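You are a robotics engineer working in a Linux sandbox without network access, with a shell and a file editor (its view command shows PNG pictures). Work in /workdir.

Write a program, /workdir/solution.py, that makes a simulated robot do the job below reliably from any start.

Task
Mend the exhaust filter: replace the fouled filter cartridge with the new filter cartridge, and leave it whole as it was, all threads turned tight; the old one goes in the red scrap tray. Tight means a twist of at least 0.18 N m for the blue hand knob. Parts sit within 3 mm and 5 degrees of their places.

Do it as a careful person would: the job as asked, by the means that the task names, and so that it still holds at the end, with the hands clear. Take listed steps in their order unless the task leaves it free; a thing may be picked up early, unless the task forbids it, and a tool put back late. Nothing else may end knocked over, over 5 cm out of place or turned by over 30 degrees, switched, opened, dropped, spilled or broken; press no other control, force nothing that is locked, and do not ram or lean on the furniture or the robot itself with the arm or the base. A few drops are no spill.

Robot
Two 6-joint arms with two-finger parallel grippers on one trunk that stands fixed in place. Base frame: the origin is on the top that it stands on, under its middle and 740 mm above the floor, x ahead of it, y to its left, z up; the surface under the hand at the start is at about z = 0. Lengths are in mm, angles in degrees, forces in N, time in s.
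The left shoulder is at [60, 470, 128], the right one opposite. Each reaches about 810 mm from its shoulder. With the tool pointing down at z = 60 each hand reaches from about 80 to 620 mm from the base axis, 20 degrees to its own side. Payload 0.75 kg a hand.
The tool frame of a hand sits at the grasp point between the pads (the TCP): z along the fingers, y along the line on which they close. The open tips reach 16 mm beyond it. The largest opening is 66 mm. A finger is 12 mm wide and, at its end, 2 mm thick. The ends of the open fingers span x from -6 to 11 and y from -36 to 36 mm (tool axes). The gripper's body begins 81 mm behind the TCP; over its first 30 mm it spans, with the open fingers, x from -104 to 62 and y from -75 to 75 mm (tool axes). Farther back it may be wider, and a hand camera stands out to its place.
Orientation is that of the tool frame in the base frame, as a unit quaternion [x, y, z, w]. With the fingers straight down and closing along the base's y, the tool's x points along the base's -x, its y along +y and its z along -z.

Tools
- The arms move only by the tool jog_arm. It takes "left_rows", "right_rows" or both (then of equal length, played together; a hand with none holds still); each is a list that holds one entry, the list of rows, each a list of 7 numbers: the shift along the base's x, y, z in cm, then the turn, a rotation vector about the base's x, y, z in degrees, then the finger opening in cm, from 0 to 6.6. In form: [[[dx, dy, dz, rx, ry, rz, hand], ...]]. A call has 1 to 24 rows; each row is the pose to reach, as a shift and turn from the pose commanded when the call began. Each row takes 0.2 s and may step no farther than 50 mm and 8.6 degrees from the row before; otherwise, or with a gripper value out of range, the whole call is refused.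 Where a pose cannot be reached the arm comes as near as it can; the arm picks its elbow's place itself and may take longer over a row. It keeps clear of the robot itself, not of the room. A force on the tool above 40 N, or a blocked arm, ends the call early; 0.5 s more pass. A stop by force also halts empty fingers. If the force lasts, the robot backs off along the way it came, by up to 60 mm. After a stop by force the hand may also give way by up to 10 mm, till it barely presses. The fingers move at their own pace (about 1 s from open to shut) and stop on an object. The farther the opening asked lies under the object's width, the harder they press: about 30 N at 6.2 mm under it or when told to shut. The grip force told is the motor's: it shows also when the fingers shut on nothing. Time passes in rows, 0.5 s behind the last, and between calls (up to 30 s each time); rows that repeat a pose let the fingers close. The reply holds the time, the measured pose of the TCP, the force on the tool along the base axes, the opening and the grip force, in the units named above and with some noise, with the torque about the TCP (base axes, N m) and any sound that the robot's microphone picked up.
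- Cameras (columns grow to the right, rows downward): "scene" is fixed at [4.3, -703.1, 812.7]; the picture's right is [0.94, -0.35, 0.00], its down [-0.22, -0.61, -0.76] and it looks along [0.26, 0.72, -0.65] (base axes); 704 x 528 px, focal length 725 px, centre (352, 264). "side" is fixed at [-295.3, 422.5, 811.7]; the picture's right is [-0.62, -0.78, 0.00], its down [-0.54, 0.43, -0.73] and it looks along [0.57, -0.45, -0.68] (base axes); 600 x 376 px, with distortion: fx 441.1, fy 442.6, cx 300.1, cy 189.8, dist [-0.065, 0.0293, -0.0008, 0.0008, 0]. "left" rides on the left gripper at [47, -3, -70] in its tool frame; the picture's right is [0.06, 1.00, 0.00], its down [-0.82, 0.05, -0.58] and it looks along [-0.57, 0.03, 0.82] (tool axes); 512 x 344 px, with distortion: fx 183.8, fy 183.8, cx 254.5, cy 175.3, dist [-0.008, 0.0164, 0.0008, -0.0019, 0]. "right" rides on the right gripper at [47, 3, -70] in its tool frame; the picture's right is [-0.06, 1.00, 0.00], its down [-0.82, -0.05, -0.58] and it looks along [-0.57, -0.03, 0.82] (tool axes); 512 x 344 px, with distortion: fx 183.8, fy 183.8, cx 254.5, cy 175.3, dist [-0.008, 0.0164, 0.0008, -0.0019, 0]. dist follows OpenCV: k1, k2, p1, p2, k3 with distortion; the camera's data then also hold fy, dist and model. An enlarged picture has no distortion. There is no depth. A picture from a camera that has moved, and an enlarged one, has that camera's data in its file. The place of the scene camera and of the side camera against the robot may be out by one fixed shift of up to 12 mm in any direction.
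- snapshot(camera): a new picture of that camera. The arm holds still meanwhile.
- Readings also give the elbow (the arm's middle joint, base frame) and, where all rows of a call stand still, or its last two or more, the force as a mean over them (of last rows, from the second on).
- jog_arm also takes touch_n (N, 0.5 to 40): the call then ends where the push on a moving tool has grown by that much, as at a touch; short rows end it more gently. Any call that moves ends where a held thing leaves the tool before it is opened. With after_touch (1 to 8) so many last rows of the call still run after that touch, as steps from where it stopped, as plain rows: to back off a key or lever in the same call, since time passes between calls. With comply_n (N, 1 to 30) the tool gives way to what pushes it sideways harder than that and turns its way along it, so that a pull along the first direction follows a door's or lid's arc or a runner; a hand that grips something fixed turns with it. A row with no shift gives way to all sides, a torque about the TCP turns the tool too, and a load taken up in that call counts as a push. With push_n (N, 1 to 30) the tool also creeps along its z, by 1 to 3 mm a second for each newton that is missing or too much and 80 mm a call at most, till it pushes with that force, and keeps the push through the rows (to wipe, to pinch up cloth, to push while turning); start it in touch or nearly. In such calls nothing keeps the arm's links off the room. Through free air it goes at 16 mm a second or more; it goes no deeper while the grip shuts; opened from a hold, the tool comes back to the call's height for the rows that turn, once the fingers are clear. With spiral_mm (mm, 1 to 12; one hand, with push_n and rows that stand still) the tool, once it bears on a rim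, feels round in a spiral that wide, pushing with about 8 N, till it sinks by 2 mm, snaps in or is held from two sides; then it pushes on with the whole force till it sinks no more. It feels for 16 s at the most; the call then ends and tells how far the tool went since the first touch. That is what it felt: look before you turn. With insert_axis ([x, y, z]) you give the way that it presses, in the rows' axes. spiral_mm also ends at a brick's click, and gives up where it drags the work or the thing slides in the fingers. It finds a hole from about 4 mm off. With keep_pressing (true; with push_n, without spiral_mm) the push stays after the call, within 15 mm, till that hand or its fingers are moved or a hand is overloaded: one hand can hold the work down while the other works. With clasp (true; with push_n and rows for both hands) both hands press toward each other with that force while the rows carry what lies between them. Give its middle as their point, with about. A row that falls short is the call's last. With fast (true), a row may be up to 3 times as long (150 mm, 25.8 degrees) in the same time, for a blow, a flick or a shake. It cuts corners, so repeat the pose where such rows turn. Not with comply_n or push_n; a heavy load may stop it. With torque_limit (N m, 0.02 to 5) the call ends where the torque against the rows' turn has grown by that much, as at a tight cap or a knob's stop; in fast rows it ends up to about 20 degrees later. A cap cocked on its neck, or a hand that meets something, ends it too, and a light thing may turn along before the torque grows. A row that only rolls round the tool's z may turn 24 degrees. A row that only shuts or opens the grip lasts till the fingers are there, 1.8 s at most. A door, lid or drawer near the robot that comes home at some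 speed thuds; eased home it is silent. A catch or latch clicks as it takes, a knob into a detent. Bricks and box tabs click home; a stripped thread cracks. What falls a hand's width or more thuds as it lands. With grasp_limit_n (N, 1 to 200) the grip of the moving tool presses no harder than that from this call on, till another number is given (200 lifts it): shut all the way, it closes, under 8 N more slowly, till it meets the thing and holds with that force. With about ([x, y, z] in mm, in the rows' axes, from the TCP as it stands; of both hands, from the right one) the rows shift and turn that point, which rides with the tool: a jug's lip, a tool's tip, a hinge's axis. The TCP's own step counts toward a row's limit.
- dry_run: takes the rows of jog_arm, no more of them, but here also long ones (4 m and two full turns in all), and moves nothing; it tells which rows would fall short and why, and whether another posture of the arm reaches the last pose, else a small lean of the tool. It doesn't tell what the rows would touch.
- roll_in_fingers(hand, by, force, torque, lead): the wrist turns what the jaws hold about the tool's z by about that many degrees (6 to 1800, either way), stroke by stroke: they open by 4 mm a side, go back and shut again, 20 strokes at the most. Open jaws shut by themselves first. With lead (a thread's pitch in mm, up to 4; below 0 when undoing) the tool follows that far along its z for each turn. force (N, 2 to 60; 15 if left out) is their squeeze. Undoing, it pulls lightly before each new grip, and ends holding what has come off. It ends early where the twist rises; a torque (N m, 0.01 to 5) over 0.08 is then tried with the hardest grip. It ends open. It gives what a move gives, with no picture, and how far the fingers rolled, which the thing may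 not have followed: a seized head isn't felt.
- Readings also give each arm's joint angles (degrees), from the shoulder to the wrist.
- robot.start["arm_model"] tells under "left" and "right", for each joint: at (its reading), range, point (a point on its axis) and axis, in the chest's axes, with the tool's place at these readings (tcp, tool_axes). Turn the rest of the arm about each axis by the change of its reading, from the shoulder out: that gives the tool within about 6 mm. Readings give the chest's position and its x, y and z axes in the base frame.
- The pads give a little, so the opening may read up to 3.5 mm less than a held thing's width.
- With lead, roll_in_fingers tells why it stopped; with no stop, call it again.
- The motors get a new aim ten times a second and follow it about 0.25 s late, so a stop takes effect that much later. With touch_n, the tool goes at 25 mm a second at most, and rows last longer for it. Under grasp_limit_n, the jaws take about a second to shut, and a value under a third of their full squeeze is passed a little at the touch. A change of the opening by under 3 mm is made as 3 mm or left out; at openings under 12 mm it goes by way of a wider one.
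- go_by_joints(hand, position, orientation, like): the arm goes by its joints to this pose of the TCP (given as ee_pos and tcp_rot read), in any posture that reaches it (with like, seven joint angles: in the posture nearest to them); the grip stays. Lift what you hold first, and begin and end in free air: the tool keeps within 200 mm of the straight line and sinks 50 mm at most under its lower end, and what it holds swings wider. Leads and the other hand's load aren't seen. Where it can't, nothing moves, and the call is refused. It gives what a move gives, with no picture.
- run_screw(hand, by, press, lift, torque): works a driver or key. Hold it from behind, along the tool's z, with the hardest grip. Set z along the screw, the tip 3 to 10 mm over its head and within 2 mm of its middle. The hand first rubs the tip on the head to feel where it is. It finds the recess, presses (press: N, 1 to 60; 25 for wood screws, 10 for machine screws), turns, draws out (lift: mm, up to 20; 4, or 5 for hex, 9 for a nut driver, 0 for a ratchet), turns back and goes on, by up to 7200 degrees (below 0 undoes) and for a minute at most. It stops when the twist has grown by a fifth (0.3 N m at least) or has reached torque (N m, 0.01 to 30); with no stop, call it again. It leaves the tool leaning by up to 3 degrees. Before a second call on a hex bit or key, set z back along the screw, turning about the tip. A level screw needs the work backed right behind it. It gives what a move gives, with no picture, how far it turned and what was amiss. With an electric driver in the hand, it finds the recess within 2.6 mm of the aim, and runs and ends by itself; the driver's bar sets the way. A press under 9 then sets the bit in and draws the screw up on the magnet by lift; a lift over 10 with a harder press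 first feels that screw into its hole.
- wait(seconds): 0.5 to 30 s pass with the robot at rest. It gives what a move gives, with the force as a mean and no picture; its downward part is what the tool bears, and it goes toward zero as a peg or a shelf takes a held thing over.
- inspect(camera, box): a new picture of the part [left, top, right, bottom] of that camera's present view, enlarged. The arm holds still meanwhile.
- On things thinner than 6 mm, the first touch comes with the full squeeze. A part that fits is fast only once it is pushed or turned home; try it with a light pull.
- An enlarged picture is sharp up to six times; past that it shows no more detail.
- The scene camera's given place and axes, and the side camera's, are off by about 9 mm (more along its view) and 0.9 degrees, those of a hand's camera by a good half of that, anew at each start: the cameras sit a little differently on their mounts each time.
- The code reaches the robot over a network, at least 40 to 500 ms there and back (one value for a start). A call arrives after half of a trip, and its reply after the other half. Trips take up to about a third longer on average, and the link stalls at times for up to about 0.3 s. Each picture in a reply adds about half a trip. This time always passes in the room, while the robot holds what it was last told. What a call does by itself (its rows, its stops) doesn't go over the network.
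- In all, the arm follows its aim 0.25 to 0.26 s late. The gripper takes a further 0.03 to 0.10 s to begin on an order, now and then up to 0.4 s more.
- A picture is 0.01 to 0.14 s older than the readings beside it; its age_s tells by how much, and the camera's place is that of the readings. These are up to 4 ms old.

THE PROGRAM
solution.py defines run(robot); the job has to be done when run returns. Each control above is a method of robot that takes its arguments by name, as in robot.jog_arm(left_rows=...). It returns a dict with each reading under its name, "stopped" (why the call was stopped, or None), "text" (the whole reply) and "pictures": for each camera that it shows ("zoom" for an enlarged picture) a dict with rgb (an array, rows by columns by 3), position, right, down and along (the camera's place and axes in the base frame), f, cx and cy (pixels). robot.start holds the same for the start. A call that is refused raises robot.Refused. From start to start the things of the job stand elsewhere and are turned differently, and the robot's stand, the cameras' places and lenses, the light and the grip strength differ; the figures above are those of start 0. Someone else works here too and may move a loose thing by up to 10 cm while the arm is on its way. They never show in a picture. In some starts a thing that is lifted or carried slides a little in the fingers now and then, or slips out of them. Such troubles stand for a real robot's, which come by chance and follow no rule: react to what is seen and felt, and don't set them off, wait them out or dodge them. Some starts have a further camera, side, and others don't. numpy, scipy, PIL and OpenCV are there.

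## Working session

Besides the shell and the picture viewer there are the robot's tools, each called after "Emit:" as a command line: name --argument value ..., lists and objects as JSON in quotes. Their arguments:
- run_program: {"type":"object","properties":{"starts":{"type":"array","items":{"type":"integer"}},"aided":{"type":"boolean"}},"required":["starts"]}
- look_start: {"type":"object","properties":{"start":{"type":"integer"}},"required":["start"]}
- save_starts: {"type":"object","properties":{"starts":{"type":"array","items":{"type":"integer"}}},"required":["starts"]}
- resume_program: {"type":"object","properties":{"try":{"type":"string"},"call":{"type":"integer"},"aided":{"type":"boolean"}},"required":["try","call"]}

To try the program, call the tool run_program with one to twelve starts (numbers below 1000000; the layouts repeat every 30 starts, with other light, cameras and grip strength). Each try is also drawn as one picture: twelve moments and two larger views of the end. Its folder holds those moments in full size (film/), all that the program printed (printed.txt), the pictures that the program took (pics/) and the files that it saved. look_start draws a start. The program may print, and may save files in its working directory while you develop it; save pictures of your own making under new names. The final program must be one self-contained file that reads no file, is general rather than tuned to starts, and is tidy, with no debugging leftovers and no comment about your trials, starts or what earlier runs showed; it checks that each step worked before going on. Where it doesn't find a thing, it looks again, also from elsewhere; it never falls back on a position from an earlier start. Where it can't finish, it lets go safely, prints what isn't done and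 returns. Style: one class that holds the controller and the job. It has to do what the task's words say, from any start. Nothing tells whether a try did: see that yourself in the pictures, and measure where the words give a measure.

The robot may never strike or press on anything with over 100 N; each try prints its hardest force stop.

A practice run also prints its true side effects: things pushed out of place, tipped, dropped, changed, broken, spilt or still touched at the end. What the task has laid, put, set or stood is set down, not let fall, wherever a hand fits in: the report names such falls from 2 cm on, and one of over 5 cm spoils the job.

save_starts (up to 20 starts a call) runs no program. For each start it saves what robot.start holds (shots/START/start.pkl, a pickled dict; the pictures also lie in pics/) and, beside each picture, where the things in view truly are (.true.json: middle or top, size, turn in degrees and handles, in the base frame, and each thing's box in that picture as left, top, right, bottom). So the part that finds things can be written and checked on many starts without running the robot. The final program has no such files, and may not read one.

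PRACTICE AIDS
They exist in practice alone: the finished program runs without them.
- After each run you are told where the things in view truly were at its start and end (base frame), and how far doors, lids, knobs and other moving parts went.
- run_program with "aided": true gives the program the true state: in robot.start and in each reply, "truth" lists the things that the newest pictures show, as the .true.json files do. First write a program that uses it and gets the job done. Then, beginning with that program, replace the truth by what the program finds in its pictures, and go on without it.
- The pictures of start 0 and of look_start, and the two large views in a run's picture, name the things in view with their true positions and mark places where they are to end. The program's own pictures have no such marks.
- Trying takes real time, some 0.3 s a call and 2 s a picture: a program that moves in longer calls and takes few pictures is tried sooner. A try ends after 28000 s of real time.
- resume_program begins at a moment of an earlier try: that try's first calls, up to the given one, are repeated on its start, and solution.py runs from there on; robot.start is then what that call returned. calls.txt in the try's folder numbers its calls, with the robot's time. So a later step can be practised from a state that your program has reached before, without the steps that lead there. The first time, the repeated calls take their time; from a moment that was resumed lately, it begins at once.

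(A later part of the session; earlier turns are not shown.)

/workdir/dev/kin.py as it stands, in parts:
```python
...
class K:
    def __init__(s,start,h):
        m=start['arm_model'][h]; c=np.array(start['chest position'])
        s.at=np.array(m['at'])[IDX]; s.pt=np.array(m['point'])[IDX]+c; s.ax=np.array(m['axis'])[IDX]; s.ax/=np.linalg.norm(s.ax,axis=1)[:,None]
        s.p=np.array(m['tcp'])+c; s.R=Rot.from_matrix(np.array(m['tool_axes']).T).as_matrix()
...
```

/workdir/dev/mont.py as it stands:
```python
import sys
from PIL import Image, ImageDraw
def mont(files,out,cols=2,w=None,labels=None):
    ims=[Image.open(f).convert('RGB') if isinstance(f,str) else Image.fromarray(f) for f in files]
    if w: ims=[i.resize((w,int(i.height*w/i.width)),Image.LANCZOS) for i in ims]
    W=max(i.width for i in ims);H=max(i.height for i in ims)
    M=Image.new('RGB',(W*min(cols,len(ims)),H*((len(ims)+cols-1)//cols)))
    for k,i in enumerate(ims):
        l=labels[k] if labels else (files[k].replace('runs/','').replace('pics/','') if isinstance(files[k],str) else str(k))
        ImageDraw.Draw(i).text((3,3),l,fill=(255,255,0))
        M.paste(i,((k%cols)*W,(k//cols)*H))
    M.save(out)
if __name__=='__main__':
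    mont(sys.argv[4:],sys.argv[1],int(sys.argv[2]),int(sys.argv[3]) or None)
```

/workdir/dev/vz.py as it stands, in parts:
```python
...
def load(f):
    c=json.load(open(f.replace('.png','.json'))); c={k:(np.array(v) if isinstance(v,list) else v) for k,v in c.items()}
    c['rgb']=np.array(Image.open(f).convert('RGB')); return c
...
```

View /workdir/v/a.png

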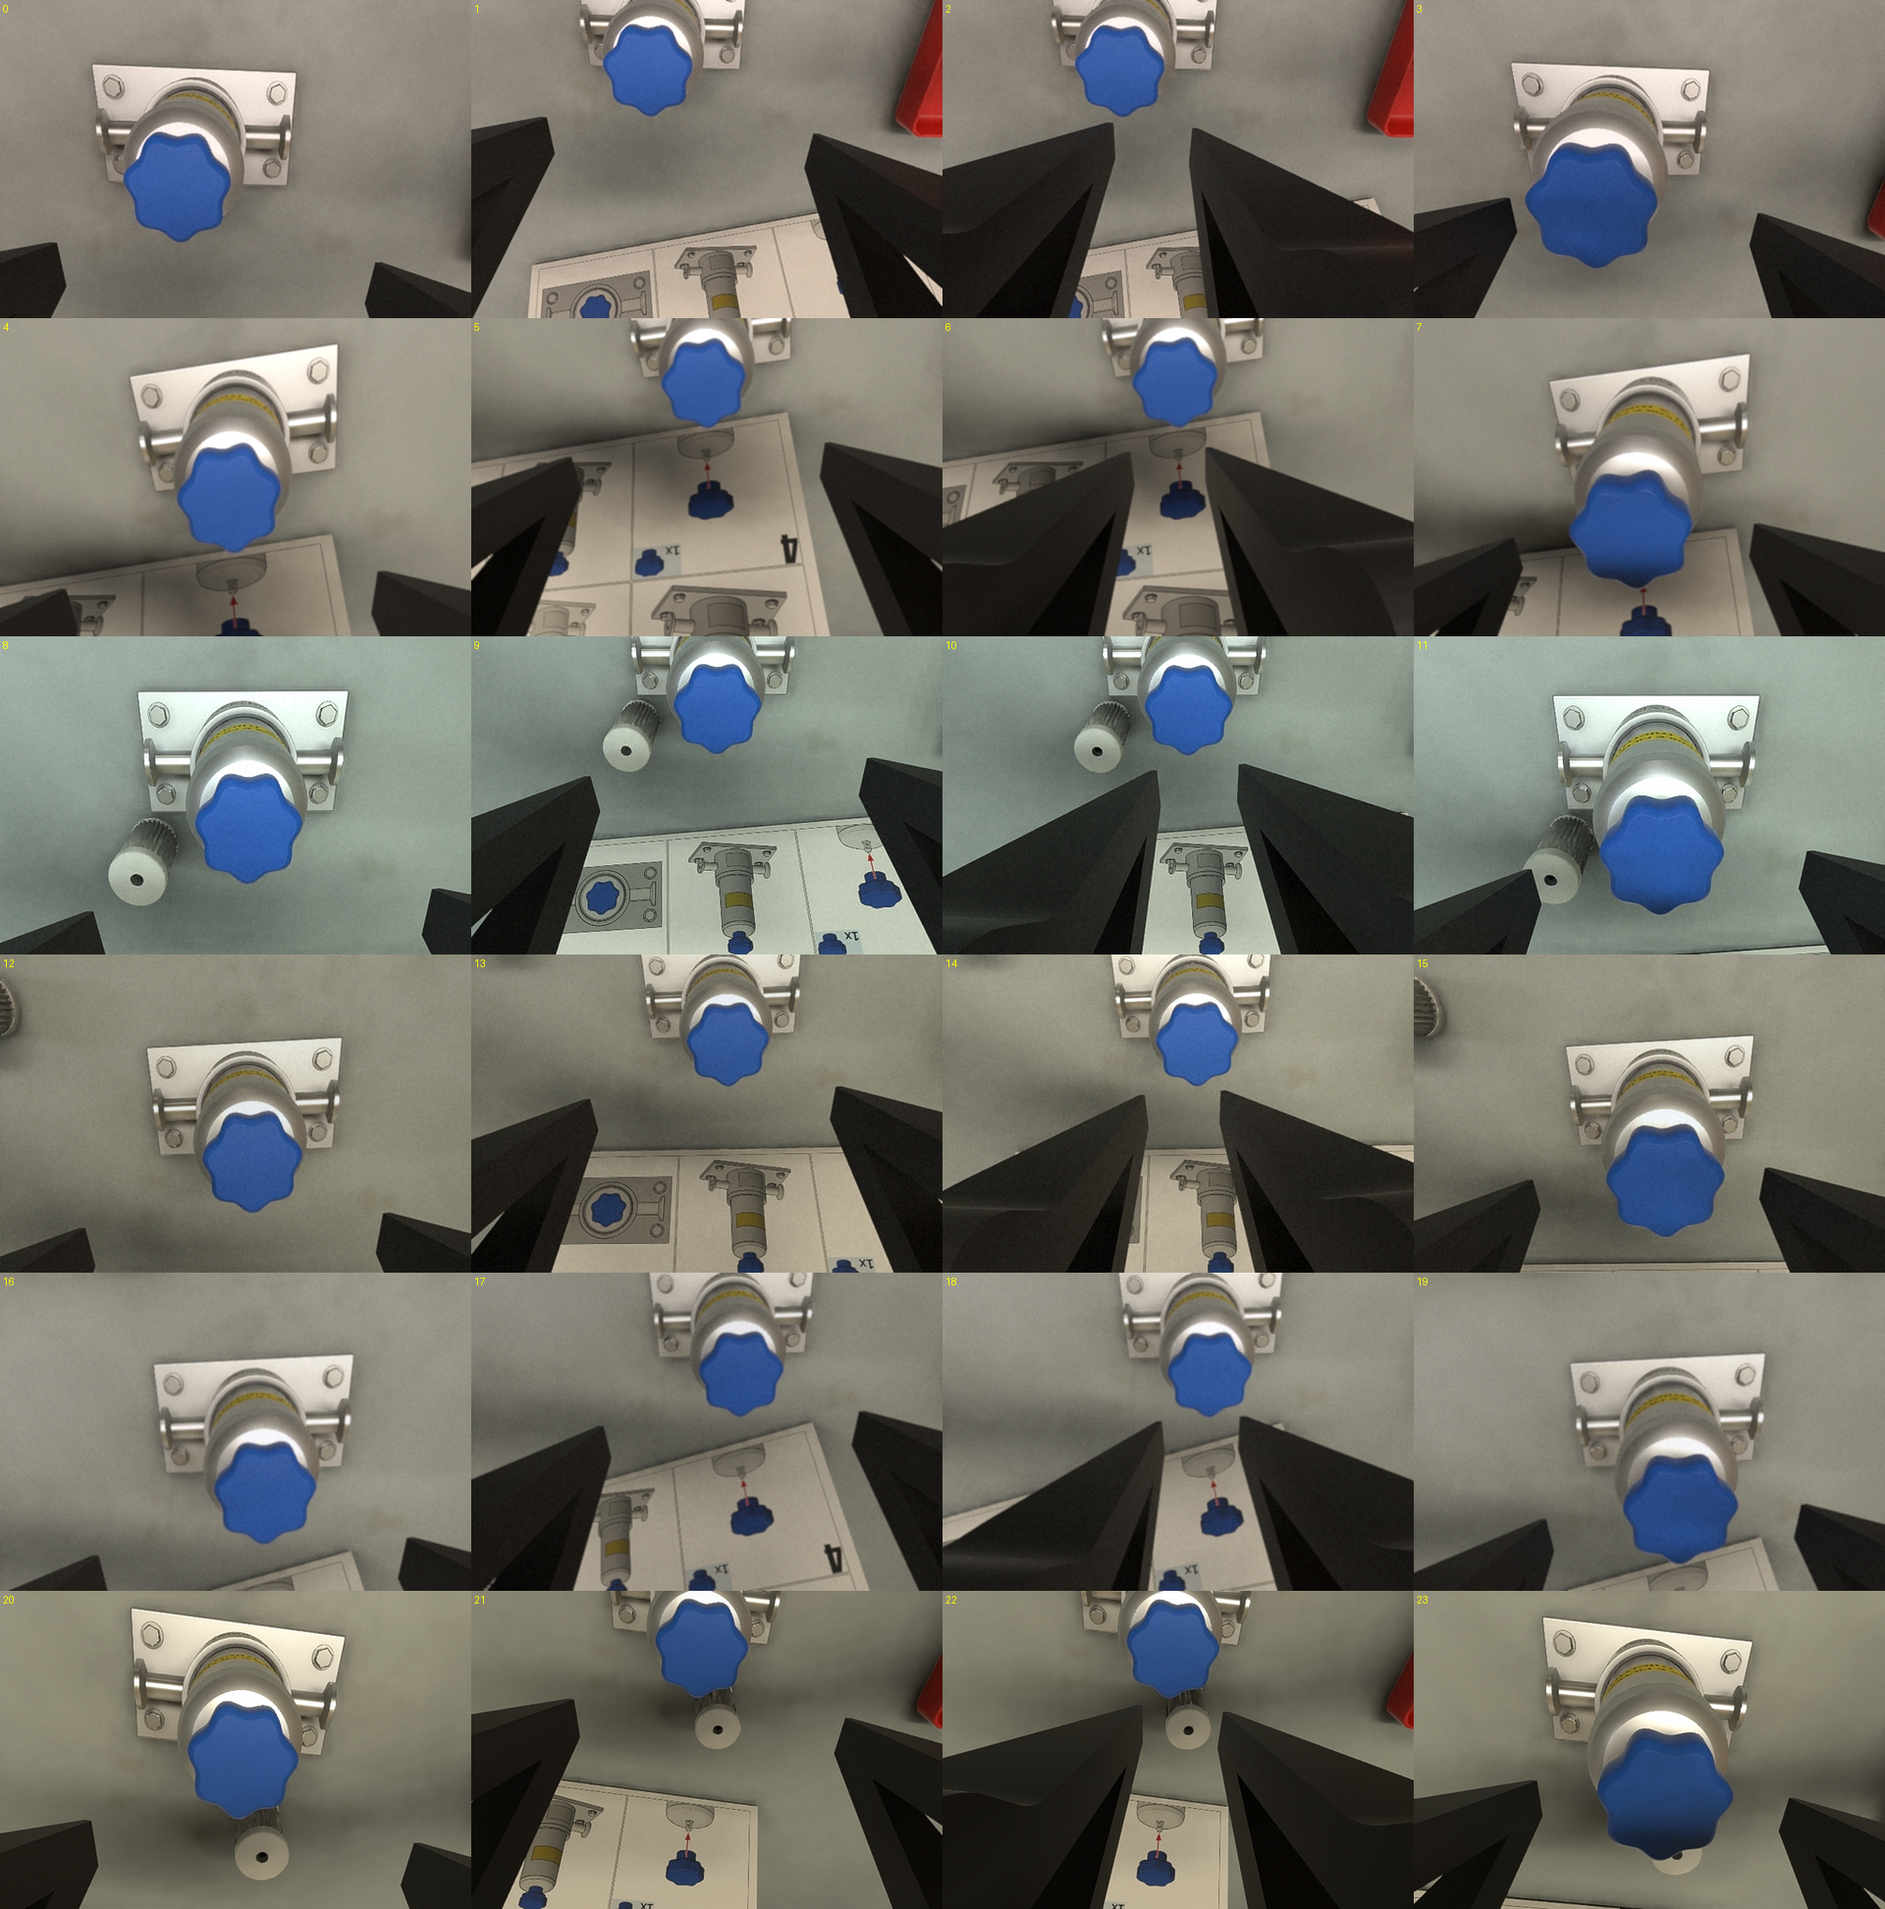

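```bash
cd /workdir/dev; cat > vision.py <<'E'
import cv2
import numpy as np
from scipy.ndimage import gaussian_filter1d, map_coordinates
from scipy.spatial.transform import Rotation

UP = np.array([0.0, 0.0, 1.0])


# ---------------------------------------------------------------- poses

def unit(v):
    v = np.asarray(v, float)
    return v / np.linalg.norm(v, axis=-1, keepdims=True)


def turn(rotvec):
    """Rotation matrix of a rotation vector in degrees."""
    return Rotation.from_rotvec(np.array(rotvec, float), degrees=True).as_matrix()


def turn_of(R):
    """Rotation vector in degrees of a rotation matrix."""
    return Rotation.from_matrix(R).as_rotvec(degrees=True)


def swing(a, b):
    """The shortest rotation that takes direction a to direction b."""
    return Rotation.align_vectors([unit(b)], [unit(a)])[0].as_matrix()


def wrap(angle, period=360.0):
    return (angle + period / 2) % period - period / 2


class Pose:
    """A rigid placement; calling it maps points from its own frame to the outer one."""

    def __init__(self, p=(0, 0, 0), R=np.eye(3)):
        self.p, self.R = np.array(p, float), np.array(R, float)

    def __call__(self, points):
        return np.asarray(points, float) @ self.R.T + self.p

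    def __matmul__(self, other):
        return Pose(self(other.p), self.R @ other.R)

    def inv(self):
        return Pose(-self.R.T @ self.p, self.R.T)

    def shifted(self, d):
        return Pose(self.p + d, self.R)

    def turned(self, R, about):
        return Pose(R @ (self.p - about) + about, R @ self.R)

    @property
    def yaw(self):
        return np.degrees(np.arctan2(self.R[1, 0] - self.R[0, 1], self.R[0, 0] + self.R[1, 1]))

    @property
    def lean(self):
        return np.degrees(np.arccos(np.clip(self.R[2, 2], -1, 1)))


# ---------------------------------------------------------------- pictures

COLOURS = {"bright": (1 / 3, 1 / 3, 1 / 3), "blue": (-0.8, -0.2, 1.0), "red": (1.0, -0.7, -0.3),
           "yellow": (0.5, 0.5, -1.0)}


class View:
    """A picture with its lens and the pose of its camera."""

    def __init__(self, picture, pose=None):
        self.rgb = np.asarray(picture["rgb"], np.float32)
        self.size = np.array(self.rgb.shape[1::-1])
        self.f = np.array([picture["f"], picture.get("fy", picture["f"])], float)
        self.centre = np.array([picture["cx"], picture["cy"]], float) - 0.5
        self.dist = np.array(picture.get("dist", [0] * 5), float)
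        axes = np.column_stack([picture["right"], picture["down"], picture["along"]])
        self.pose = pose or Pose(picture["position"], Rotation.from_matrix(axes).as_matrix())

    def project(self, points):
        q = (np.asarray(points, float) - self.pose.p) @ self.pose.R
        depth = np.maximum(q[..., 2], 1e-3)
        x, y = np.clip(q[..., 0] / depth, -3, 3), np.clip(q[..., 1] / depth, -3, 3)
        k1, k2, p1, p2, k3 = self.dist
        r2 = x * x + y * y
        gain = 1 + r2 * (k1 + r2 * (k2 + r2 * k3))
        return np.stack([x * gain + 2 * p1 * x * y + p2 * (r2 + 2 * x * x),
                         y * gain + p1 * (r2 + 2 * y * y) + 2 * p2 * x * y], -1) * self.f + self.centre

    def on_level(self, pixels, z):
        """Where the rays through these pixels meet the level z."""
        K = np.array([[self.f[0], 0, self.centre[0]], [0, self.f[1], self.centre[1]], [0, 0, 1]])
        flat = cv2.undistortPoints(np.array(pixels, float).reshape(-1, 1, 2), K, self.dist)[:, 0]
        rays = np.c_[flat, np.ones(len(flat))] @ self.pose.R.T
        return self.pose.p + rays * ((z - self.pose.p[2]) / rays[:, 2:])

    def inside(self, pixels, margin=0):
        return np.all((pixels >= margin) & (pixels <= self.size - 1 - margin), axis=-1)

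    def sample(self, pixels):
        pixels = np.asarray(pixels)
        at = [pixels[..., 1], pixels[..., 0]]
        return np.stack([map_coordinates(self.rgb[..., c], at, order=1, mode="nearest") for c in range(3)], -1)

    def scale(self, point):
        """Pixels to the millimetre at this point."""
        return self.f[0] / max((point - self.pose.p) @ self.pose.R[:, 2], 1.0)


# ---------------------------------------------------------------- shapes

class Edges:
    """Points on edges: place, tangent, and the colour step to be met when crossing outwards."""

    def __init__(self, points, tangents, outward, colour=None, sign=1):
        self.points = np.reshape(points, (-1, 3))
        self.tangents = np.broadcast_to(tangents, self.points.shape)
        self.outward = np.broadcast_to(outward, self.points.shape)
        weights = np.array(COLOURS[colour]) * sign if colour else np.zeros(3)
        self.weights = np.broadcast_to(weights, self.points.shape)

    FIELDS = ("points", "tangents", "outward", "weights")

    @staticmethod
    def join(parts):
        edges = Edges(np.zeros((0, 3)), UP, UP)
        for name in Edges.FIELDS:
            setattr(edges, name, np.concatenate([getattr(e, name) for e in parts]))
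        return edges

    def only(self, keep):
        edges = Edges(np.zeros((0, 3)), UP, UP)
        for name in Edges.FIELDS:
            setattr(edges, name, getattr(self, name)[keep])
        return edges


def circle(r, z, count, colour=None, sign=1, centre=(0, 0), arc=(0, 360)):
    """A level circle whose inside has more (sign 1) or less (sign -1) of the colour."""
    a = np.radians(np.linspace(*arc, count, endpoint=False))
    radial = np.c_[np.cos(a), np.sin(a), 0 * a]
    return Edges(radial * r + [*centre, z], np.cross(UP, radial), radial, colour, sign)


def line(a, b, count, outward, colour=None, sign=1):
    return Edges(np.linspace(a, b, count), unit(np.subtract(b, a)), np.array(outward, float), colour, sign)


class Solid:
    """A turned body; its profile lists (z, radius, depth of its seven lobes) from the foot up."""

    def __init__(self, profile, colour=None, sign=1):
        self.profile = np.array([(*row, 0)[:3] for row in profile], float)
        self.colour, self.sign = colour, sign

    @staticmethod
    def radius(r, lobes, angle):
        return r - lobes * (1 - np.cos(7 * angle)) / 2

    def outline(self, eye, count=112):
        a = np.linspace(0, 2 * np.pi, count, endpoint=False)
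        z, r, lobes = (self.profile[:, i, None] for i in range(3))

        def surface(angle):
            radius = self.radius(r, lobes, angle)
            return np.stack([radius * np.cos(angle), radius * np.sin(angle), z + 0 * angle], -1)

        rings = surface(a)
        along = unit(surface(a + 1e-3) - surface(a - 1e-3))
        normals = unit(np.cross(along[:-1] + along[1:], np.diff(rings, axis=0)))
        ends = np.broadcast_to(UP, (1, count, 3))
        faces = np.concatenate([-ends, normals, ends])
        facing = np.sum(faces * (eye - np.concatenate([rings[:1], rings])), -1)
        rim = (facing[:-1] > 0) != (facing[1:] > 0)
        parts = [Edges(rings[rim], along[rim], (faces[:-1] + faces[1:])[rim], self.colour, self.sign)]
        for i, k in zip(*np.nonzero((facing[1:-1] > 0) != np.roll(facing[1:-1] > 0, -1, axis=1))):
            n = (k + 1) % count
            share = facing[i + 1, k] / (facing[i + 1, k] - facing[i + 1, n])
            low, high = (rings[j, k] + share * (rings[j, n] - rings[j, k]) for j in (i, i + 1))
            steps = int(np.linalg.norm(high - low) / 3)
            if steps > 1:
                parts.append(line(low, high, steps, normals[i, k], self.colour, self.sign))
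        return Edges.join(parts)

    def hides(self, points, eye, margin=-0.35):
        """Which of the points the body, grown by the margin, hides from the eye."""
        z = np.unique(np.r_[self.profile[:, 0], np.arange(self.profile[0, 0], self.profile[-1, 0], 3.0)])
        rise = eye[2] - points[:, 2:]
        share = (z - points[:, 2:]) / np.where(np.abs(rise) < 1e-6, 1e-6, rise)
        x, y = (points[:, i, None] + share * (eye[i] - points[:, i, None]) for i in range(2))
        r, lobes = (np.interp(z, self.profile[:, 0], self.profile[:, i]) for i in (1, 2))
        within = np.hypot(x, y) < self.radius(r, lobes, np.arctan2(y, x)) + margin
        return np.any(within & (share > 0.002) & (share < 1), axis=1)


class Model:
    """What is to be seen of a thing: bodies with an outline, marked edges, and bodies that only hide."""

    def __init__(self, solids=(), marks=(), hiders=()):
        self.solids, self.marks, self.hiders = list(solids), list(marks), list(hiders)

    def __add__(self, other):
        return Model(self.solids + other.solids, self.marks + other.marks, self.hiders + other.hiders)

    def raised(self, height):
        def lift(solid):
            return Solid(solid.profile + [height, 0, 0], solid.colour, solid.sign)

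        marks = [Edges.join([m]) for m in self.marks]
        for m in marks:
            m.points = m.points + height * UP
        return Model(map(lift, self.solids), marks, map(lift, self.hiders))

    def hides(self, points, eye, margin=-0.35):
        hidden = np.zeros(len(points), bool)
        for solid in self.solids + self.hiders:
            hidden |= solid.hides(points, eye, margin)
        return hidden

    def edges(self, eye):
        edges = Edges.join([s.outline(eye) for s in self.solids] + self.marks)
        return edges.only(~self.hides(edges.points, eye))


# ---------------------------------------------------------------- fitting shapes to pictures

class Fit:
    """Fits the pose of a model to the edges in a picture."""

    def __init__(self, view, model, pose, cover=None):
        self.view, self.model, self.pose, self.cover = view, model, pose, cover
        self.support = 0.0

    def _edges(self, pose):
        edges = self.model.edges(pose.inv()(self.view.pose.p))
        points = pose(edges.points)
        keep = self.view.inside(self.view.project(points), 3)
        if self.cover:
            keep &= ~self.cover(points, self.view)
        edges, points = edges.only(keep), points[keep]
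        at = self.view.project(points)
        along = unit(self.view.project(points + 0.01 * edges.tangents @ pose.R.T) - at + 1e-12)
        across = along[:, ::-1] * [1, -1]
        out = self.view.project(points + 0.01 * edges.outward @ pose.R.T) - at
        return edges, at, along, across * np.where(np.sum(across * out, -1) < 0, -1, 1)[:, None]

    def _steps(self, edges, at, along, across, reach, blur):
        """The strength of the expected colour step along each edge point's normal."""
        offsets = np.arange(-np.ceil(reach + 2 * blur + 1), np.ceil(reach + 2 * blur + 1) + 0.1, 0.5)
        grid = at[:, None] + offsets[:, None] * across[:, None]
        strip = sum(self.view.sample(grid + s * along[:, None]) for s in (-1.2, 0, 1.2)) / 3
        slope = -2 * gaussian_filter1d(strip, 2 * blur, axis=1, order=1, mode="nearest")
        signed = np.sum(slope * edges.weights[:, None], -1)
        free = ~edges.weights.any(1)[:, None]
        strength = np.where(free, np.sqrt(np.mean(slope ** 2, -1)), np.maximum(signed, 0))
        return offsets, strength / (0.012 * gaussian_filter1d(strip.mean(-1), 4, axis=1) + 0.8)

    def search(self, span, turns=(0,), about=None):
        """Slides the model over the picture by up to span mm, at each of these turns about its axis."""
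        view, best = self.view, (-1, self.pose)
        about = self.pose.p if about is None else about
        scale = view.scale(about)
        stride = max(1, int(scale * 0.7))
        blurred = cv2.GaussianBlur(view.rgb, (0, 0), 0.8 + 0.5 * stride)
        floor = 0.012 * blurred.mean(-1, keepdims=True) + 0.8
        slopes = np.stack([cv2.Sobel(blurred, cv2.CV_32F, *d) / 8 / floor for d in ((1, 0), (0, 1))], -2)
        steps = np.arange(-int(span * scale / stride), int(span * scale / stride) + 1) * stride
        shifts = np.stack(np.meshgrid(steps, steps), -1).reshape(-1, 2)
        for angle in turns:
            pose = self.pose @ Pose(R=turn(angle * UP))
            edges, at, _, across = self._edges(pose)
            if len(at) < 10:
                continue
            score = np.zeros(len(shifts))
            for i in range(0, len(at), max(1, len(at) // 150)):
                u = np.clip(np.rint(at[i]).astype(int) + shifts, 0, view.size - 1)
                slope = -across[i] @ slopes[u[:, 1], u[:, 0]]
                step = slope @ edges.weights[i] if edges.weights[i].any() else np.sqrt(np.mean(slope ** 2, -1))
                score += np.tanh(np.maximum(step, 0) / 2)
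            score /= len(range(0, len(at), max(1, len(at) // 150)))
            if score.max() > best[0]:
                best = score.max(), pose.shifted(view.pose.R[:, :2] @ shifts[score.argmax()] / scale)
        self.support, self.pose = best
        return self

    def refine(self, shift, tilt, spin, about=None, prior=None, reaches=(3, 2, 1.2, 0.8, 0.6)):
        """Robust least squares, with spreads in mm and degrees about a prior pose; reaches in mm."""
        prior = prior or self.pose
        about = prior.p if about is None else about
        spread = np.r_[np.broadcast_to(shift, 3), tilt, tilt, spin]
        x = np.r_[self.pose(prior.inv()(about)) - about, turn_of(prior.R.T @ self.pose.R)]

        def placed(x):
            return prior.turned(turn(prior.R @ x[3:]), about).shifted(x[:3])

        for reach in reaches:
            edges, at, along, across = self._edges(placed(x))
            if len(at) < 10:
                self.support = 0.0
                return self
            reach = max(2.0, reach * self.view.scale(placed(x)(edges.points.mean(0))))
            offsets, strength = self._steps(edges, at, along, across, reach, min(1.6, 0.6 + reach / 8))
            peaks = (strength[:, 1:-1] >= strength[:, :-2]) & (strength[:, 1:-1] > strength[:, 2:])
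            merit = peaks * np.sqrt(strength[:, 1:-1]) * np.exp(-0.7 * (offsets[1:-1] / reach) ** 2)
            k = 1 + np.argmax(merit * (np.abs(offsets[1:-1]) <= reach), axis=1)
            low, top, high = (strength[np.arange(len(k)), k + d] for d in (-1, 0, 1))
            found = offsets[k] + 0.25 * np.clip((low - high) / np.minimum(low - 2 * top + high, -1e-6), -1, 1)
            trust = np.clip(top - 0.6, 0, 2) / 2 * (np.abs(found) <= reach)
            target = np.sum(at * across, -1) + found

            def misses(x):
                return np.sum(self.view.project(placed(x)(edges.points)) * across, -1) - target

            for width in np.geomspace(reach / 1.5, max(0.6, reach / 4), 4):
                miss = misses(x)
                J = np.column_stack([(misses(x + 0.01 * d) - miss) / 0.01 for d in np.eye(6)])
                weight = trust / (1 + (miss / width) ** 2) ** 2 * 0.5
                H = J.T @ (J * weight[:, None]) + np.diag(1 / spread ** 2)
                x = x - np.linalg.solve(H, J.T @ (weight * miss) + x / spread ** 2)
        self.pose, self.edges = placed(x), edges
        self.good = (np.abs(misses(x)) < max(1.0, 0.5 * reach)) & (trust > 0.15)
        self.support = self.good.mean()
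        self.misses = misses(x)
        return self
E
cat > shapes.py <<'E'
from vision import *
def plate_model(a=33.7,b=62.5,z=5.5):
    marks=[line((s*a,-b+2,z),(s*a,b-2,z),60,(s,0,0),'bright') for s in (-1,1)]
    marks+=[line((-a+2,s*b,z),(a-2,s*b,z),32,(0,s,0),'bright') for s in (-1,1)]
    e=Edges.join(marks)
    return Model(marks=[e.only(np.abs(e.points[:,0])>17)],hiders=[Solid([(6,30),(52,30)])])
def knob_model(R=18,d=3,c=1.5,z0=13):
    return Model([Solid([(0,9),(z0-.01,9),(z0,R-c,d),(z0+c,R,d),(25-c,R,d),(25,R-c,d)],'blue')])
DOME=Solid([(0,24),(82,24),(87,22.6),(90.5,18),(92,4)])
E
cat >> vz.py <<'E'
def show(fit,s=2,gain=1,crop=True):
    v=fit.view; im=cv2.resize(np.clip(v.rgb*gain,0,255).astype(np.uint8),None,fx=s,fy=s,interpolation=cv2.INTER_CUBIC)
    if not hasattr(fit,'edges'): return im
    u=(v.project(fit.pose(fit.edges.points))+.5)*s
    for p,g in zip(u,fit.good): cv2.circle(im,(int(p[0]),int(p[1])),1,(0,255,0) if g else (255,0,0),-1)
    return im
E
cat > g2.py <<'E'
from vz import *
from shapes import *
from mont import mont
import time
M=plate_model()+Model(hiders=[DOME]).raised(46)+knob_model().raised(138)
ims=[];out={}
for s in (0,1,5,11,15,25):
    D=pickle.load(open(f'../runs/011_start{s}/data.pkl','rb')); h=D[0]['h']; print(s,h)
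    for i,e in enumerate(D):
        if 'pic' not in e: continue
        v=View(e['pic']); t0=time.time()
        F=Pose(e['F'],turn([0,0,180]))
        k=Fit(v,knob_model(),F.shifted([0,0,138])).search(16,range(-24,27,8),about=F.p+[0,0,160]).refine(6,2,20,about=F.p+[0,0,160])
        top=k.pose([0,0,20]); G=F.shifted(top-F([0,0,158]))
        p=Fit(v,plate_model()+Model(hiders=[DOME]).raised(46),G).search(22,range(-9,10,2))
        G=Pose(p.pose.p,swing(UP,top-p.pose.p)@p.pose.R)
        G=G.shifted(top-G([0,0,158]))
        f=Fit(v,M,G).refine(8,4,8,about=top)
        tool=Pose(e['r'][h+'_ee_pos'],Rot.from_quat(e['r'][h+'_tcp_rot']).as_matrix())
        Dl=F@f.pose.inv()
        out[s,i]=(f.pose,v.pose,tool)
        if s in(0,5) or i in (0,2,12,14,15): print(i,e['P']-e['F'],'dR',turn_of(Dl.R),'dTCP',Dl(tool.p)-tool.p,'sup %.2f %.2f %.2f'%(k.support,p.support,f.support),'%.1f'%(time.time()-t0))
        if i in(2,14): ims.append(show(f))
pickle.dump(out,open('g2.pkl','wb'))
mont(ims[:4],'../v/a.png',2,900)
E
python3 g2.py
```

```text
0 left
0 [  0.   0. 240.] dR [ 3.31  0.48 -0.98] dTCP [ 6.43 12.13  3.81] sup 0.14 0.88 0.51 0.5
1 [  0.   0. 215.] dR [ 1.87  0.83 -1.08] dTCP [ 8.47 17.99  2.62] sup 0.64 0.83 0.49 0.6
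2 [  0.   0. 190.] dR [ 2.09 -0.01 -1.11] dTCP [ 5.73 17.13  2.35] sup 0.43 0.93 0.51 0.5
3 [ 30.   0. 190.] dR [ 1.45  1.42 -1.06] dTCP [ 9.7  19.05  1.54] sup 0.75 0.57 0.40 0.5
4 [  0.   0. 190.] dR [ 1.92 -0.08 -1.09] dTCP [ 5.56 17.42  2.07] sup 0.43 0.93 0.53 0.5
5 [-30.   0. 190.] dR [ 2.07  1.41 -1.24] dTCP [11.   16.92 -0.24] sup 0.67 0.79 0.47 0.6
6 [  0.   0. 190.] dR [ 2.44  0.3  -1.09] dTCP [ 6.81 16.14  2.22] sup 0.34 0.95 0.48 0.5
7 [  0.  30. 190.] dR [ 3.17  1.08 -1.12] dTCP [ 8.58 14.    3.77] sup 0.18 0.86 0.47 0.5
8 [  0.   0. 190.] dR [ 2.44  0.34 -1.08] dTCP [ 6.45 16.35  2.36] sup 0.34 0.93 0.52 0.5
9 [  0. -30. 190.] dR [ 2.59 -0.08 -1.08] dTCP [ 5.75 15.53  2.19] sup 0.42 0.93 0.51 0.5
10 [  0.   0. 190.] dR [ 1.95 -0.1  -1.11] dTCP [ 5.65 17.58  2.12] sup 0.44 0.94 0.48 0.5
11 [  0.   0. 215.] dR [ 3.3   0.3  -1.03] dTCP [ 6.67 12.57  3.24] sup 0.15 0.95 0.50 0.5
12 [  0.   0. 200.] dR [ 1.69  0.95 -0.7 ] dTCP [ 0.51 16.7   0.8 ] sup 0.70 0.85 0.33 0.4
13 [  0.   0. 200.] dR [ 2.35  0.21 -1.08] dTCP [ 6.15 16.38  2.5 ] sup 0.25 0.96 0.49 0.5
14 [  0.   0. 200.] dR [ 2.51  1.18 -1.53] dTCP [12.31  7.2   0.91] sup 0.76 0.76 0.50 0.4
15 [  0.   0. 200.] dR [ 2.31  0.69 -1.1 ] dTCP [2.13 4.78 2.02] sup 0.66 0.95 0.49 0.5
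16 [  0.   0. 200.] dR [ 2.42  1.26 -1.42] dTCP [12.54  7.22  1.27] sup 0.74 0.78 0.44 0.4
17 [  0.   0. 200.] dR [ 2.34  0.94 -1.13] dTCP [ 8.71 16.3   2.16] sup 0.58 0.85 0.50 0.5
1 right
0 [  0.   0. 240.] dR [-1.58 -3.17 -4.29] dTCP [4.32 3.5  4.04] sup 0.63 0.87 0.47 0.5
2 [  0.   0. 190.] dR [-1.92 -3.63 -3.44] dTCP [4.18 4.6  3.52] sup 0.64 0.88 0.52 0.5
12 [  0.   0. 200.] dR [-0.69 -2.89 -3.32] dTCP [7.32 1.31 0.69] sup 0.74 0.98 0.42 0.4
14 [  0.   0. 200.] dR [-2.44 -4.49 -3.99] dTCP [ 1.52  4.74 -0.25] sup 0.72 0.98 0.45 0.4
15 [  0.   0. 200.] dR [-0.8  -3.73 -3.99] dTCP [ 5.69 -0.22  1.57] sup 0.64 0.66 0.45 0.5
5 right
0 [  0.   0. 240.] dR [ 0.22 -1.97  2.96] dTCP [ 3.17 -4.87 -2.25] sup 0.68 0.98 0.51 0.5
1 [  0.   0. 215.] dR [ 0.01 -1.5   3.04] dTCP [ 5.15 -3.74 -2.46] sup 0.77 0.96 0.54 0.5
2 [  0.   0. 190.] dR [-0.07 -2.98  3.16] dTCP [ 0.35 -3.75 -2.9 ] sup 0.37 0.71 0.52 0.5
3 [ 30.   0. 190.] dR [ 0.18 -1.41  3.05] dTCP [ 5.88 -4.95 -3.1 ] sup 0.72 0.96 0.50 0.5
4 [  0.   0. 190.] dR [-0.17 -2.88  3.13] dTCP [ 0.79 -3.32 -3.04] sup 0.46 0.71 0.48 0.5
5 [-30.   0. 190.] dR [-0.23 -1.78  3.13] dTCP [ 4.32 -3.85 -7.82] sup 0.75 0.92 0.46 0.5
6 [  0.   0. 190.] dR [-0.16 -2.94  3.19] dTCP [ 0.69 -3.5  -2.98] sup 0.41 0.71 0.48 0.5
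7 [  0.  30. 190.] dR [-0.52 -2.71  3.1 ] dTCP [ 1.14 -1.08 -3.6 ] sup 0.37 0.75 0.53 0.4
8 [  0.   0. 190.] dR [-0.12 -2.89  3.24] dTCP [ 0.55 -3.27 -2.94] sup 0.53 0.71 0.50 0.5
9 [  0. -30. 190.] dR [ 0.05 -2.27  3.29] dTCP [ 2.82 -5.6  -7.52] sup 0.33 0.75 0.50 0.4
10 [  0.   0. 190.] dR [ 0.06 -3.11  3.21] dTCP [ 0.11 -4.23 -2.92] sup 0.42 0.71 0.45 0.5
11 [  0.   0. 215.] dR [ 0.16 -1.68  3.07] dTCP [ 4.64 -4.31 -2.51] sup 0.68 0.96 0.54 0.5
12 [  0.   0. 200.] dR [-1.15 -2.14  3.08] dTCP [-6.77  0.56 -3.61] sup 0.43 0.98 0.52 0.4
13 [  0.   0. 200.] dR [ 0.06 -1.74  3.09] dTCP [ 4.22 -3.88 -2.65] sup 0.64 0.95 0.52 0.5
14 [  0.   0. 200.] dR [-0.13 -1.41  3.18] dTCP [ 6.32  7.04 -3.87] sup 0.76 0.98 0.41 0.4
15 [  0.   0. 200.] dR [-0.44 -0.56  3.11] dTCP [-0.91  9.09 -3.14] sup 0.67 0.82 0.49 0.5
16 [  0.   0. 200.] dR [ 1.26 -1.2   3.03] dTCP [ 7.14  2.31 -3.22] sup 0.55 0.88 0.40 0.4
17 [  0.   0. 200.] dR [-0.3  -2.25  3.16] dTCP [ 2.65 -2.93 -2.68] sup 0.33 0.93 0.47 0.5
11 right
0 [  0.   0. 240.] dR [-0.36  2.24  0.41] dTCP [ 2.79 -5.09  7.18] sup 0.65 0.73 0.51 0.5
2 [  0.   0. 190.] dR [-0.12  2.3  -0.  ] dTCP [ 2.01 -6.19  5.75] sup 0.69 0.69 0.56 0.5
12 [  0.   0. 200.] dR [0.42 2.33 0.07] dTCP [ 1.72 -2.38  6.25] sup 0.70 0.95 0.45 0.4
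14 [  0.   0. 200.] dR [-0.16  1.79  0.17] dTCP [ 6.56 -6.15  5.38] sup 0.77 0.99 0.41 0.4
15 [  0.   0. 200.] dR [0.43 1.65 0.13] dTCP [ 6.33 -1.93  6.18] sup 0.70 0.96 0.50 0.5
15 right
0 [  0.   0. 240.] dR [-0.98  0.45  0.89] dTCP [-3.51 -8.02  1.17] sup 0.70 0.93 0.49 0.5
2 [  0.   0. 190.] dR [-0.82  0.6   0.79] dTCP [-2.54 -9.09  0.15] sup 0.73 0.87 0.55 0.5
12 [  0.   0. 200.] dR [-0.36  0.67  0.84] dTCP [-6.97 -2.55 -0.22] sup 0.71 0.82 0.46 0.5
14 [  0.   0. 200.] dR [-0.55  0.87  0.92] dTCP [ 7.74 -5.84 -0.49] sup 0.70 0.98 0.48 0.4
15 [  0.   0. 200.] dR [-0.62  0.57  0.84] dTCP [ 2.67  4.24 -0.48] sup 0.56 0.98 0.53 0.5
25 left
0 [  0.   0. 240.] dR [ 1.27 -2.69  2.92] dTCP [11.72 -1.55 -0.97] sup 0.60 0.94 0.51 0.5
2 [  0.   0. 190.] dR [ 1.98 -4.29  2.21] dTCP [ 7.05 -7.66 10.87] sup 0.23 0.73 0.43 0.5
12 [  0.   0. 200.] dR [-0.75 -3.15  3.24] dTCP [ 6.89  2.78 -5.4 ] sup 0.39 0.76 0.35 0.4
14 [  0.   0. 200.] dR [ 2.14 -3.8   2.27] dTCP [ 3.15 -7.81 -2.87] sup 0.67 0.76 0.41 0.4
15 [  0.   0. 200.] dR [ 1.71 -3.67  2.4 ] dTCP [ 0.15 -1.21 -2.4 ] sup 0.70 0.66 0.45 0.5
```

View /workdir/v/a.png

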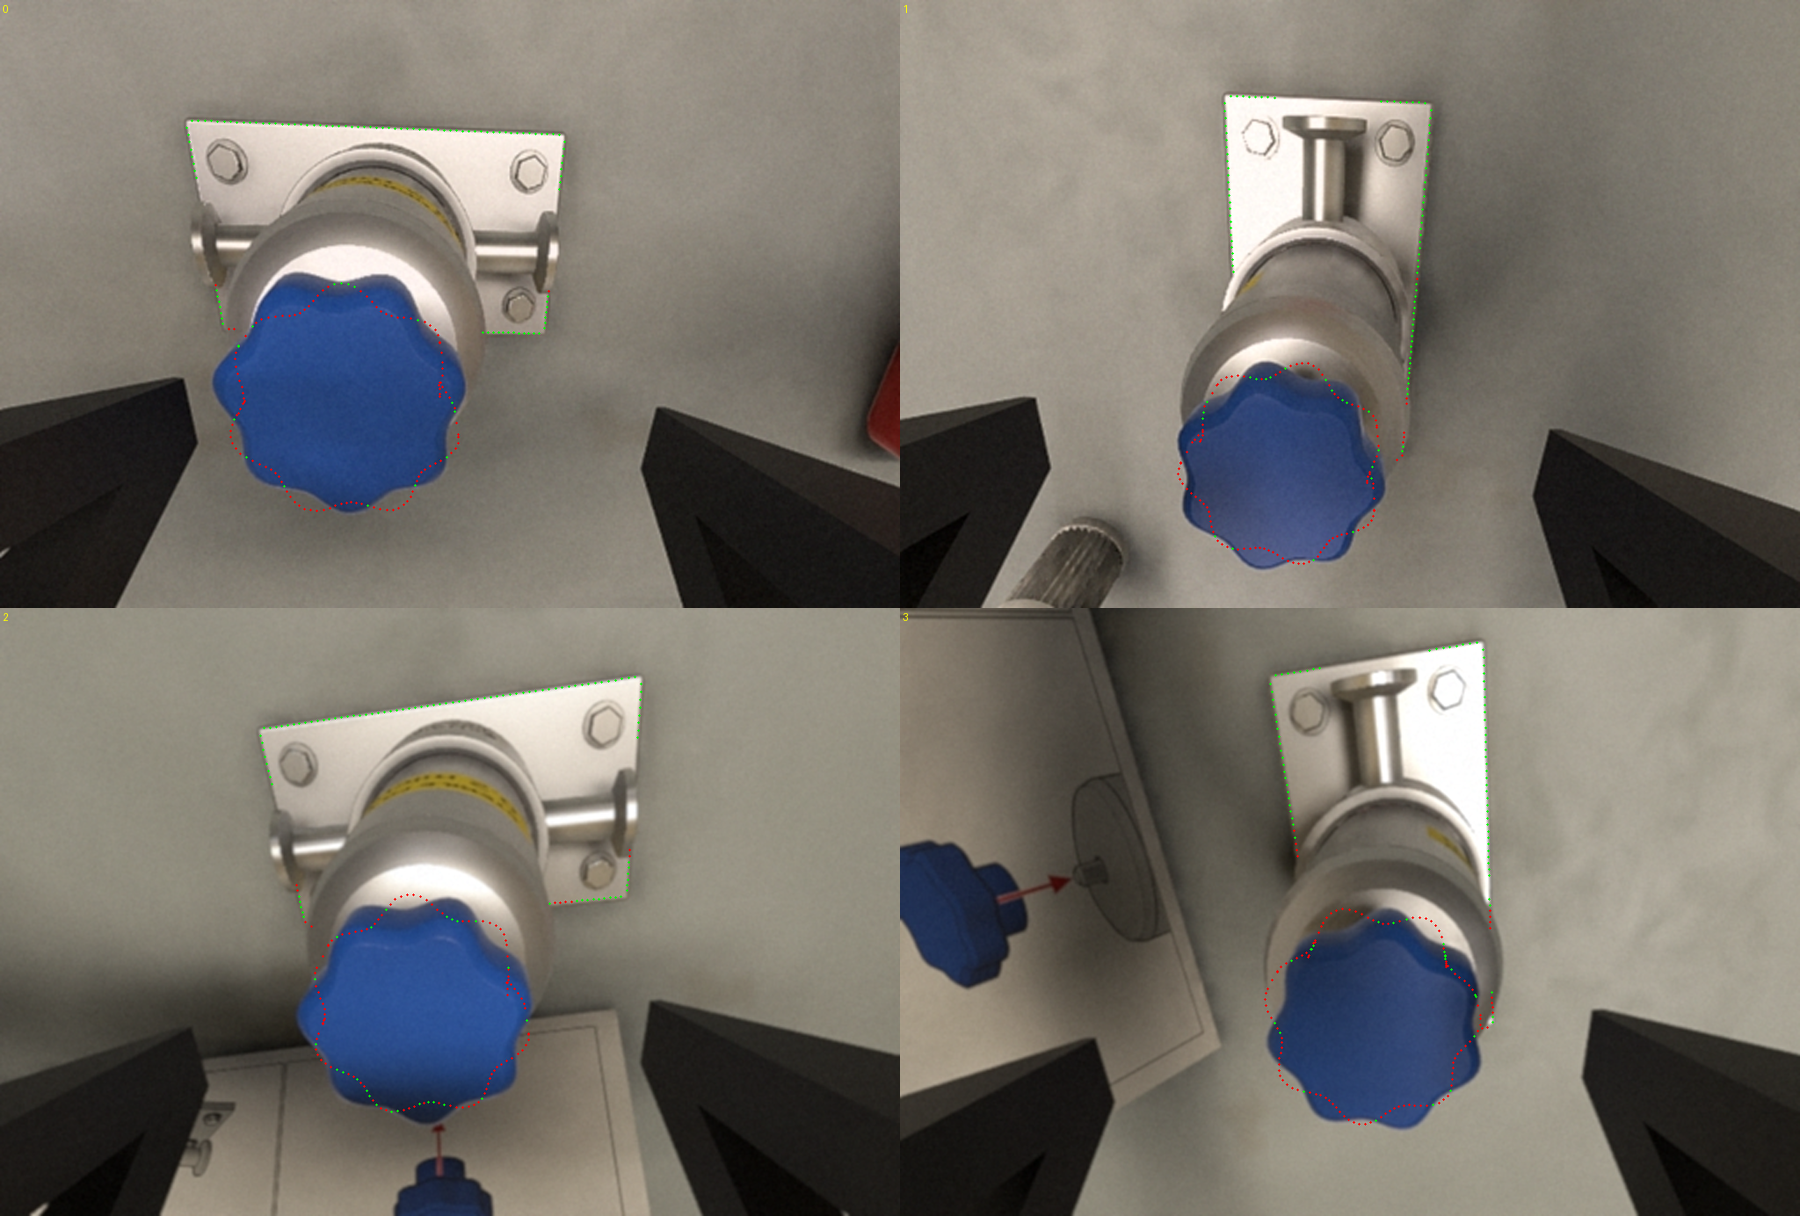

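```bash
cd /workdir/dev; cat > g3.py <<'E'
from vz import *
from shapes import *
from mont import mont
from scipy.optimize import minimize
out=pickle.load(open('g2.pkl','rb'))
V=[]
def model(p): return plate_model(*p[:3])+Model(hiders=[DOME]).raised(46)+knob_model(*p[3:]).raised(138)
p=np.array([33.7,62.5,5.5,18,2.6,1.5,13])
for s in (0,1,5,11,15,25):
    D=pickle.load(open(f'../runs/011_start{s}/data.pkl','rb'))
    for i in (0,3,5,7,12,14,15):
        v=View(D[i]['pic']); G=out[s,i][0]@Pose(R=turn([0,0,180]))
        f=Fit(v,model(p),G).refine(8,4,8,about=G([0,0,158])); V.append([v,f.pose,f.support])
print([round(x[2],2) for x in V])
def cost(p):
    c=[]
    for v,G,s in V:
        if s<.6: continue
        f=Fit(v,model(p),G).refine(8,4,8,about=G([0,0,158]),reaches=(.8,)); c.append(np.mean(np.log1p((f.misses/.5)**2)))
    return np.mean(c)
best=cost(p)
for st in (.5,.25,.12):
    for rep in range(2):
      for j in range(len(p)):
        for sg in (1,-1):
            while True:
                q=p.copy(); q[j]+=sg*st; c=cost(q)
                if c<best-1e-4: best,p=c,q
                else: break
      for x in V: x[1]=Fit(x[0],model(p),x[1]).refine(8,4,8,about=x[1]([0,0,158]),reaches=(1,.8)).pose
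      best=cost(p); print(st,p,best,flush=True)
mont([show(Fit(v,model(p),G).refine(8,4,8,about=G([0,0,158]))) for v,G,s in V[2:7:3]],'../v/a.png',2,900)
E
time python3 g3.py
```

```text
[np.float64(0.76), np.float64(0.86), np.float64(0.77), np.float64(0.45), np.float64(0.9), np.float64(0.82), np.float64(0.73), np.float64(0.79), np.float64(0.87), np.float64(0.71), np.float64(0.89), np.float64(0.95), np.float64(0.89), np.float64(0.74), np.float64(0.82), np.float64(0.87), np.float64(0.8), np.float64(0.81), np.float64(0.72), np.float64(0.86), np.float64(0.78), np.float64(0.79), np.float64(0.81), np.float64(0.84), np.float64(0.8), np.float64(0.78), np.float64(0.83), np.float64(0.77), np.float64(0.78), np.float64(0.89), np.float64(0.81), np.float64(0.84), np.float64(0.82), np.float64(0.84), np.float64(0.7), np.float64(0.74), np.float64(0.83), np.float64(0.79), np.float64(0.79), np.float64(0.88), np.float64(0.8), np.float64(0.78)]
0.5 [33.2 62.   6.  18.   2.6  1.  13. ] 0.6937765569789323
0.5 [33.2 61.5  6.5 18.   2.6  1.  13. ] 0.5916513667872102
0.25 [33.45 61.25  6.5  18.    2.35  1.25 12.75] 0.5556198616254089
0.25 [33.45 61.5   6.   18.    2.35  1.25 12.5 ] 0.513059180746432
0.12 [33.45 61.5   6.   18.    2.47  1.25 12.38] 0.5091552127557464
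0.12 [33.33 61.5   6.   18.    2.47  1.37 12.26] 0.5006989423048815
real	0m28.966s
user	0m29.042s
sys	0m0.104s
```

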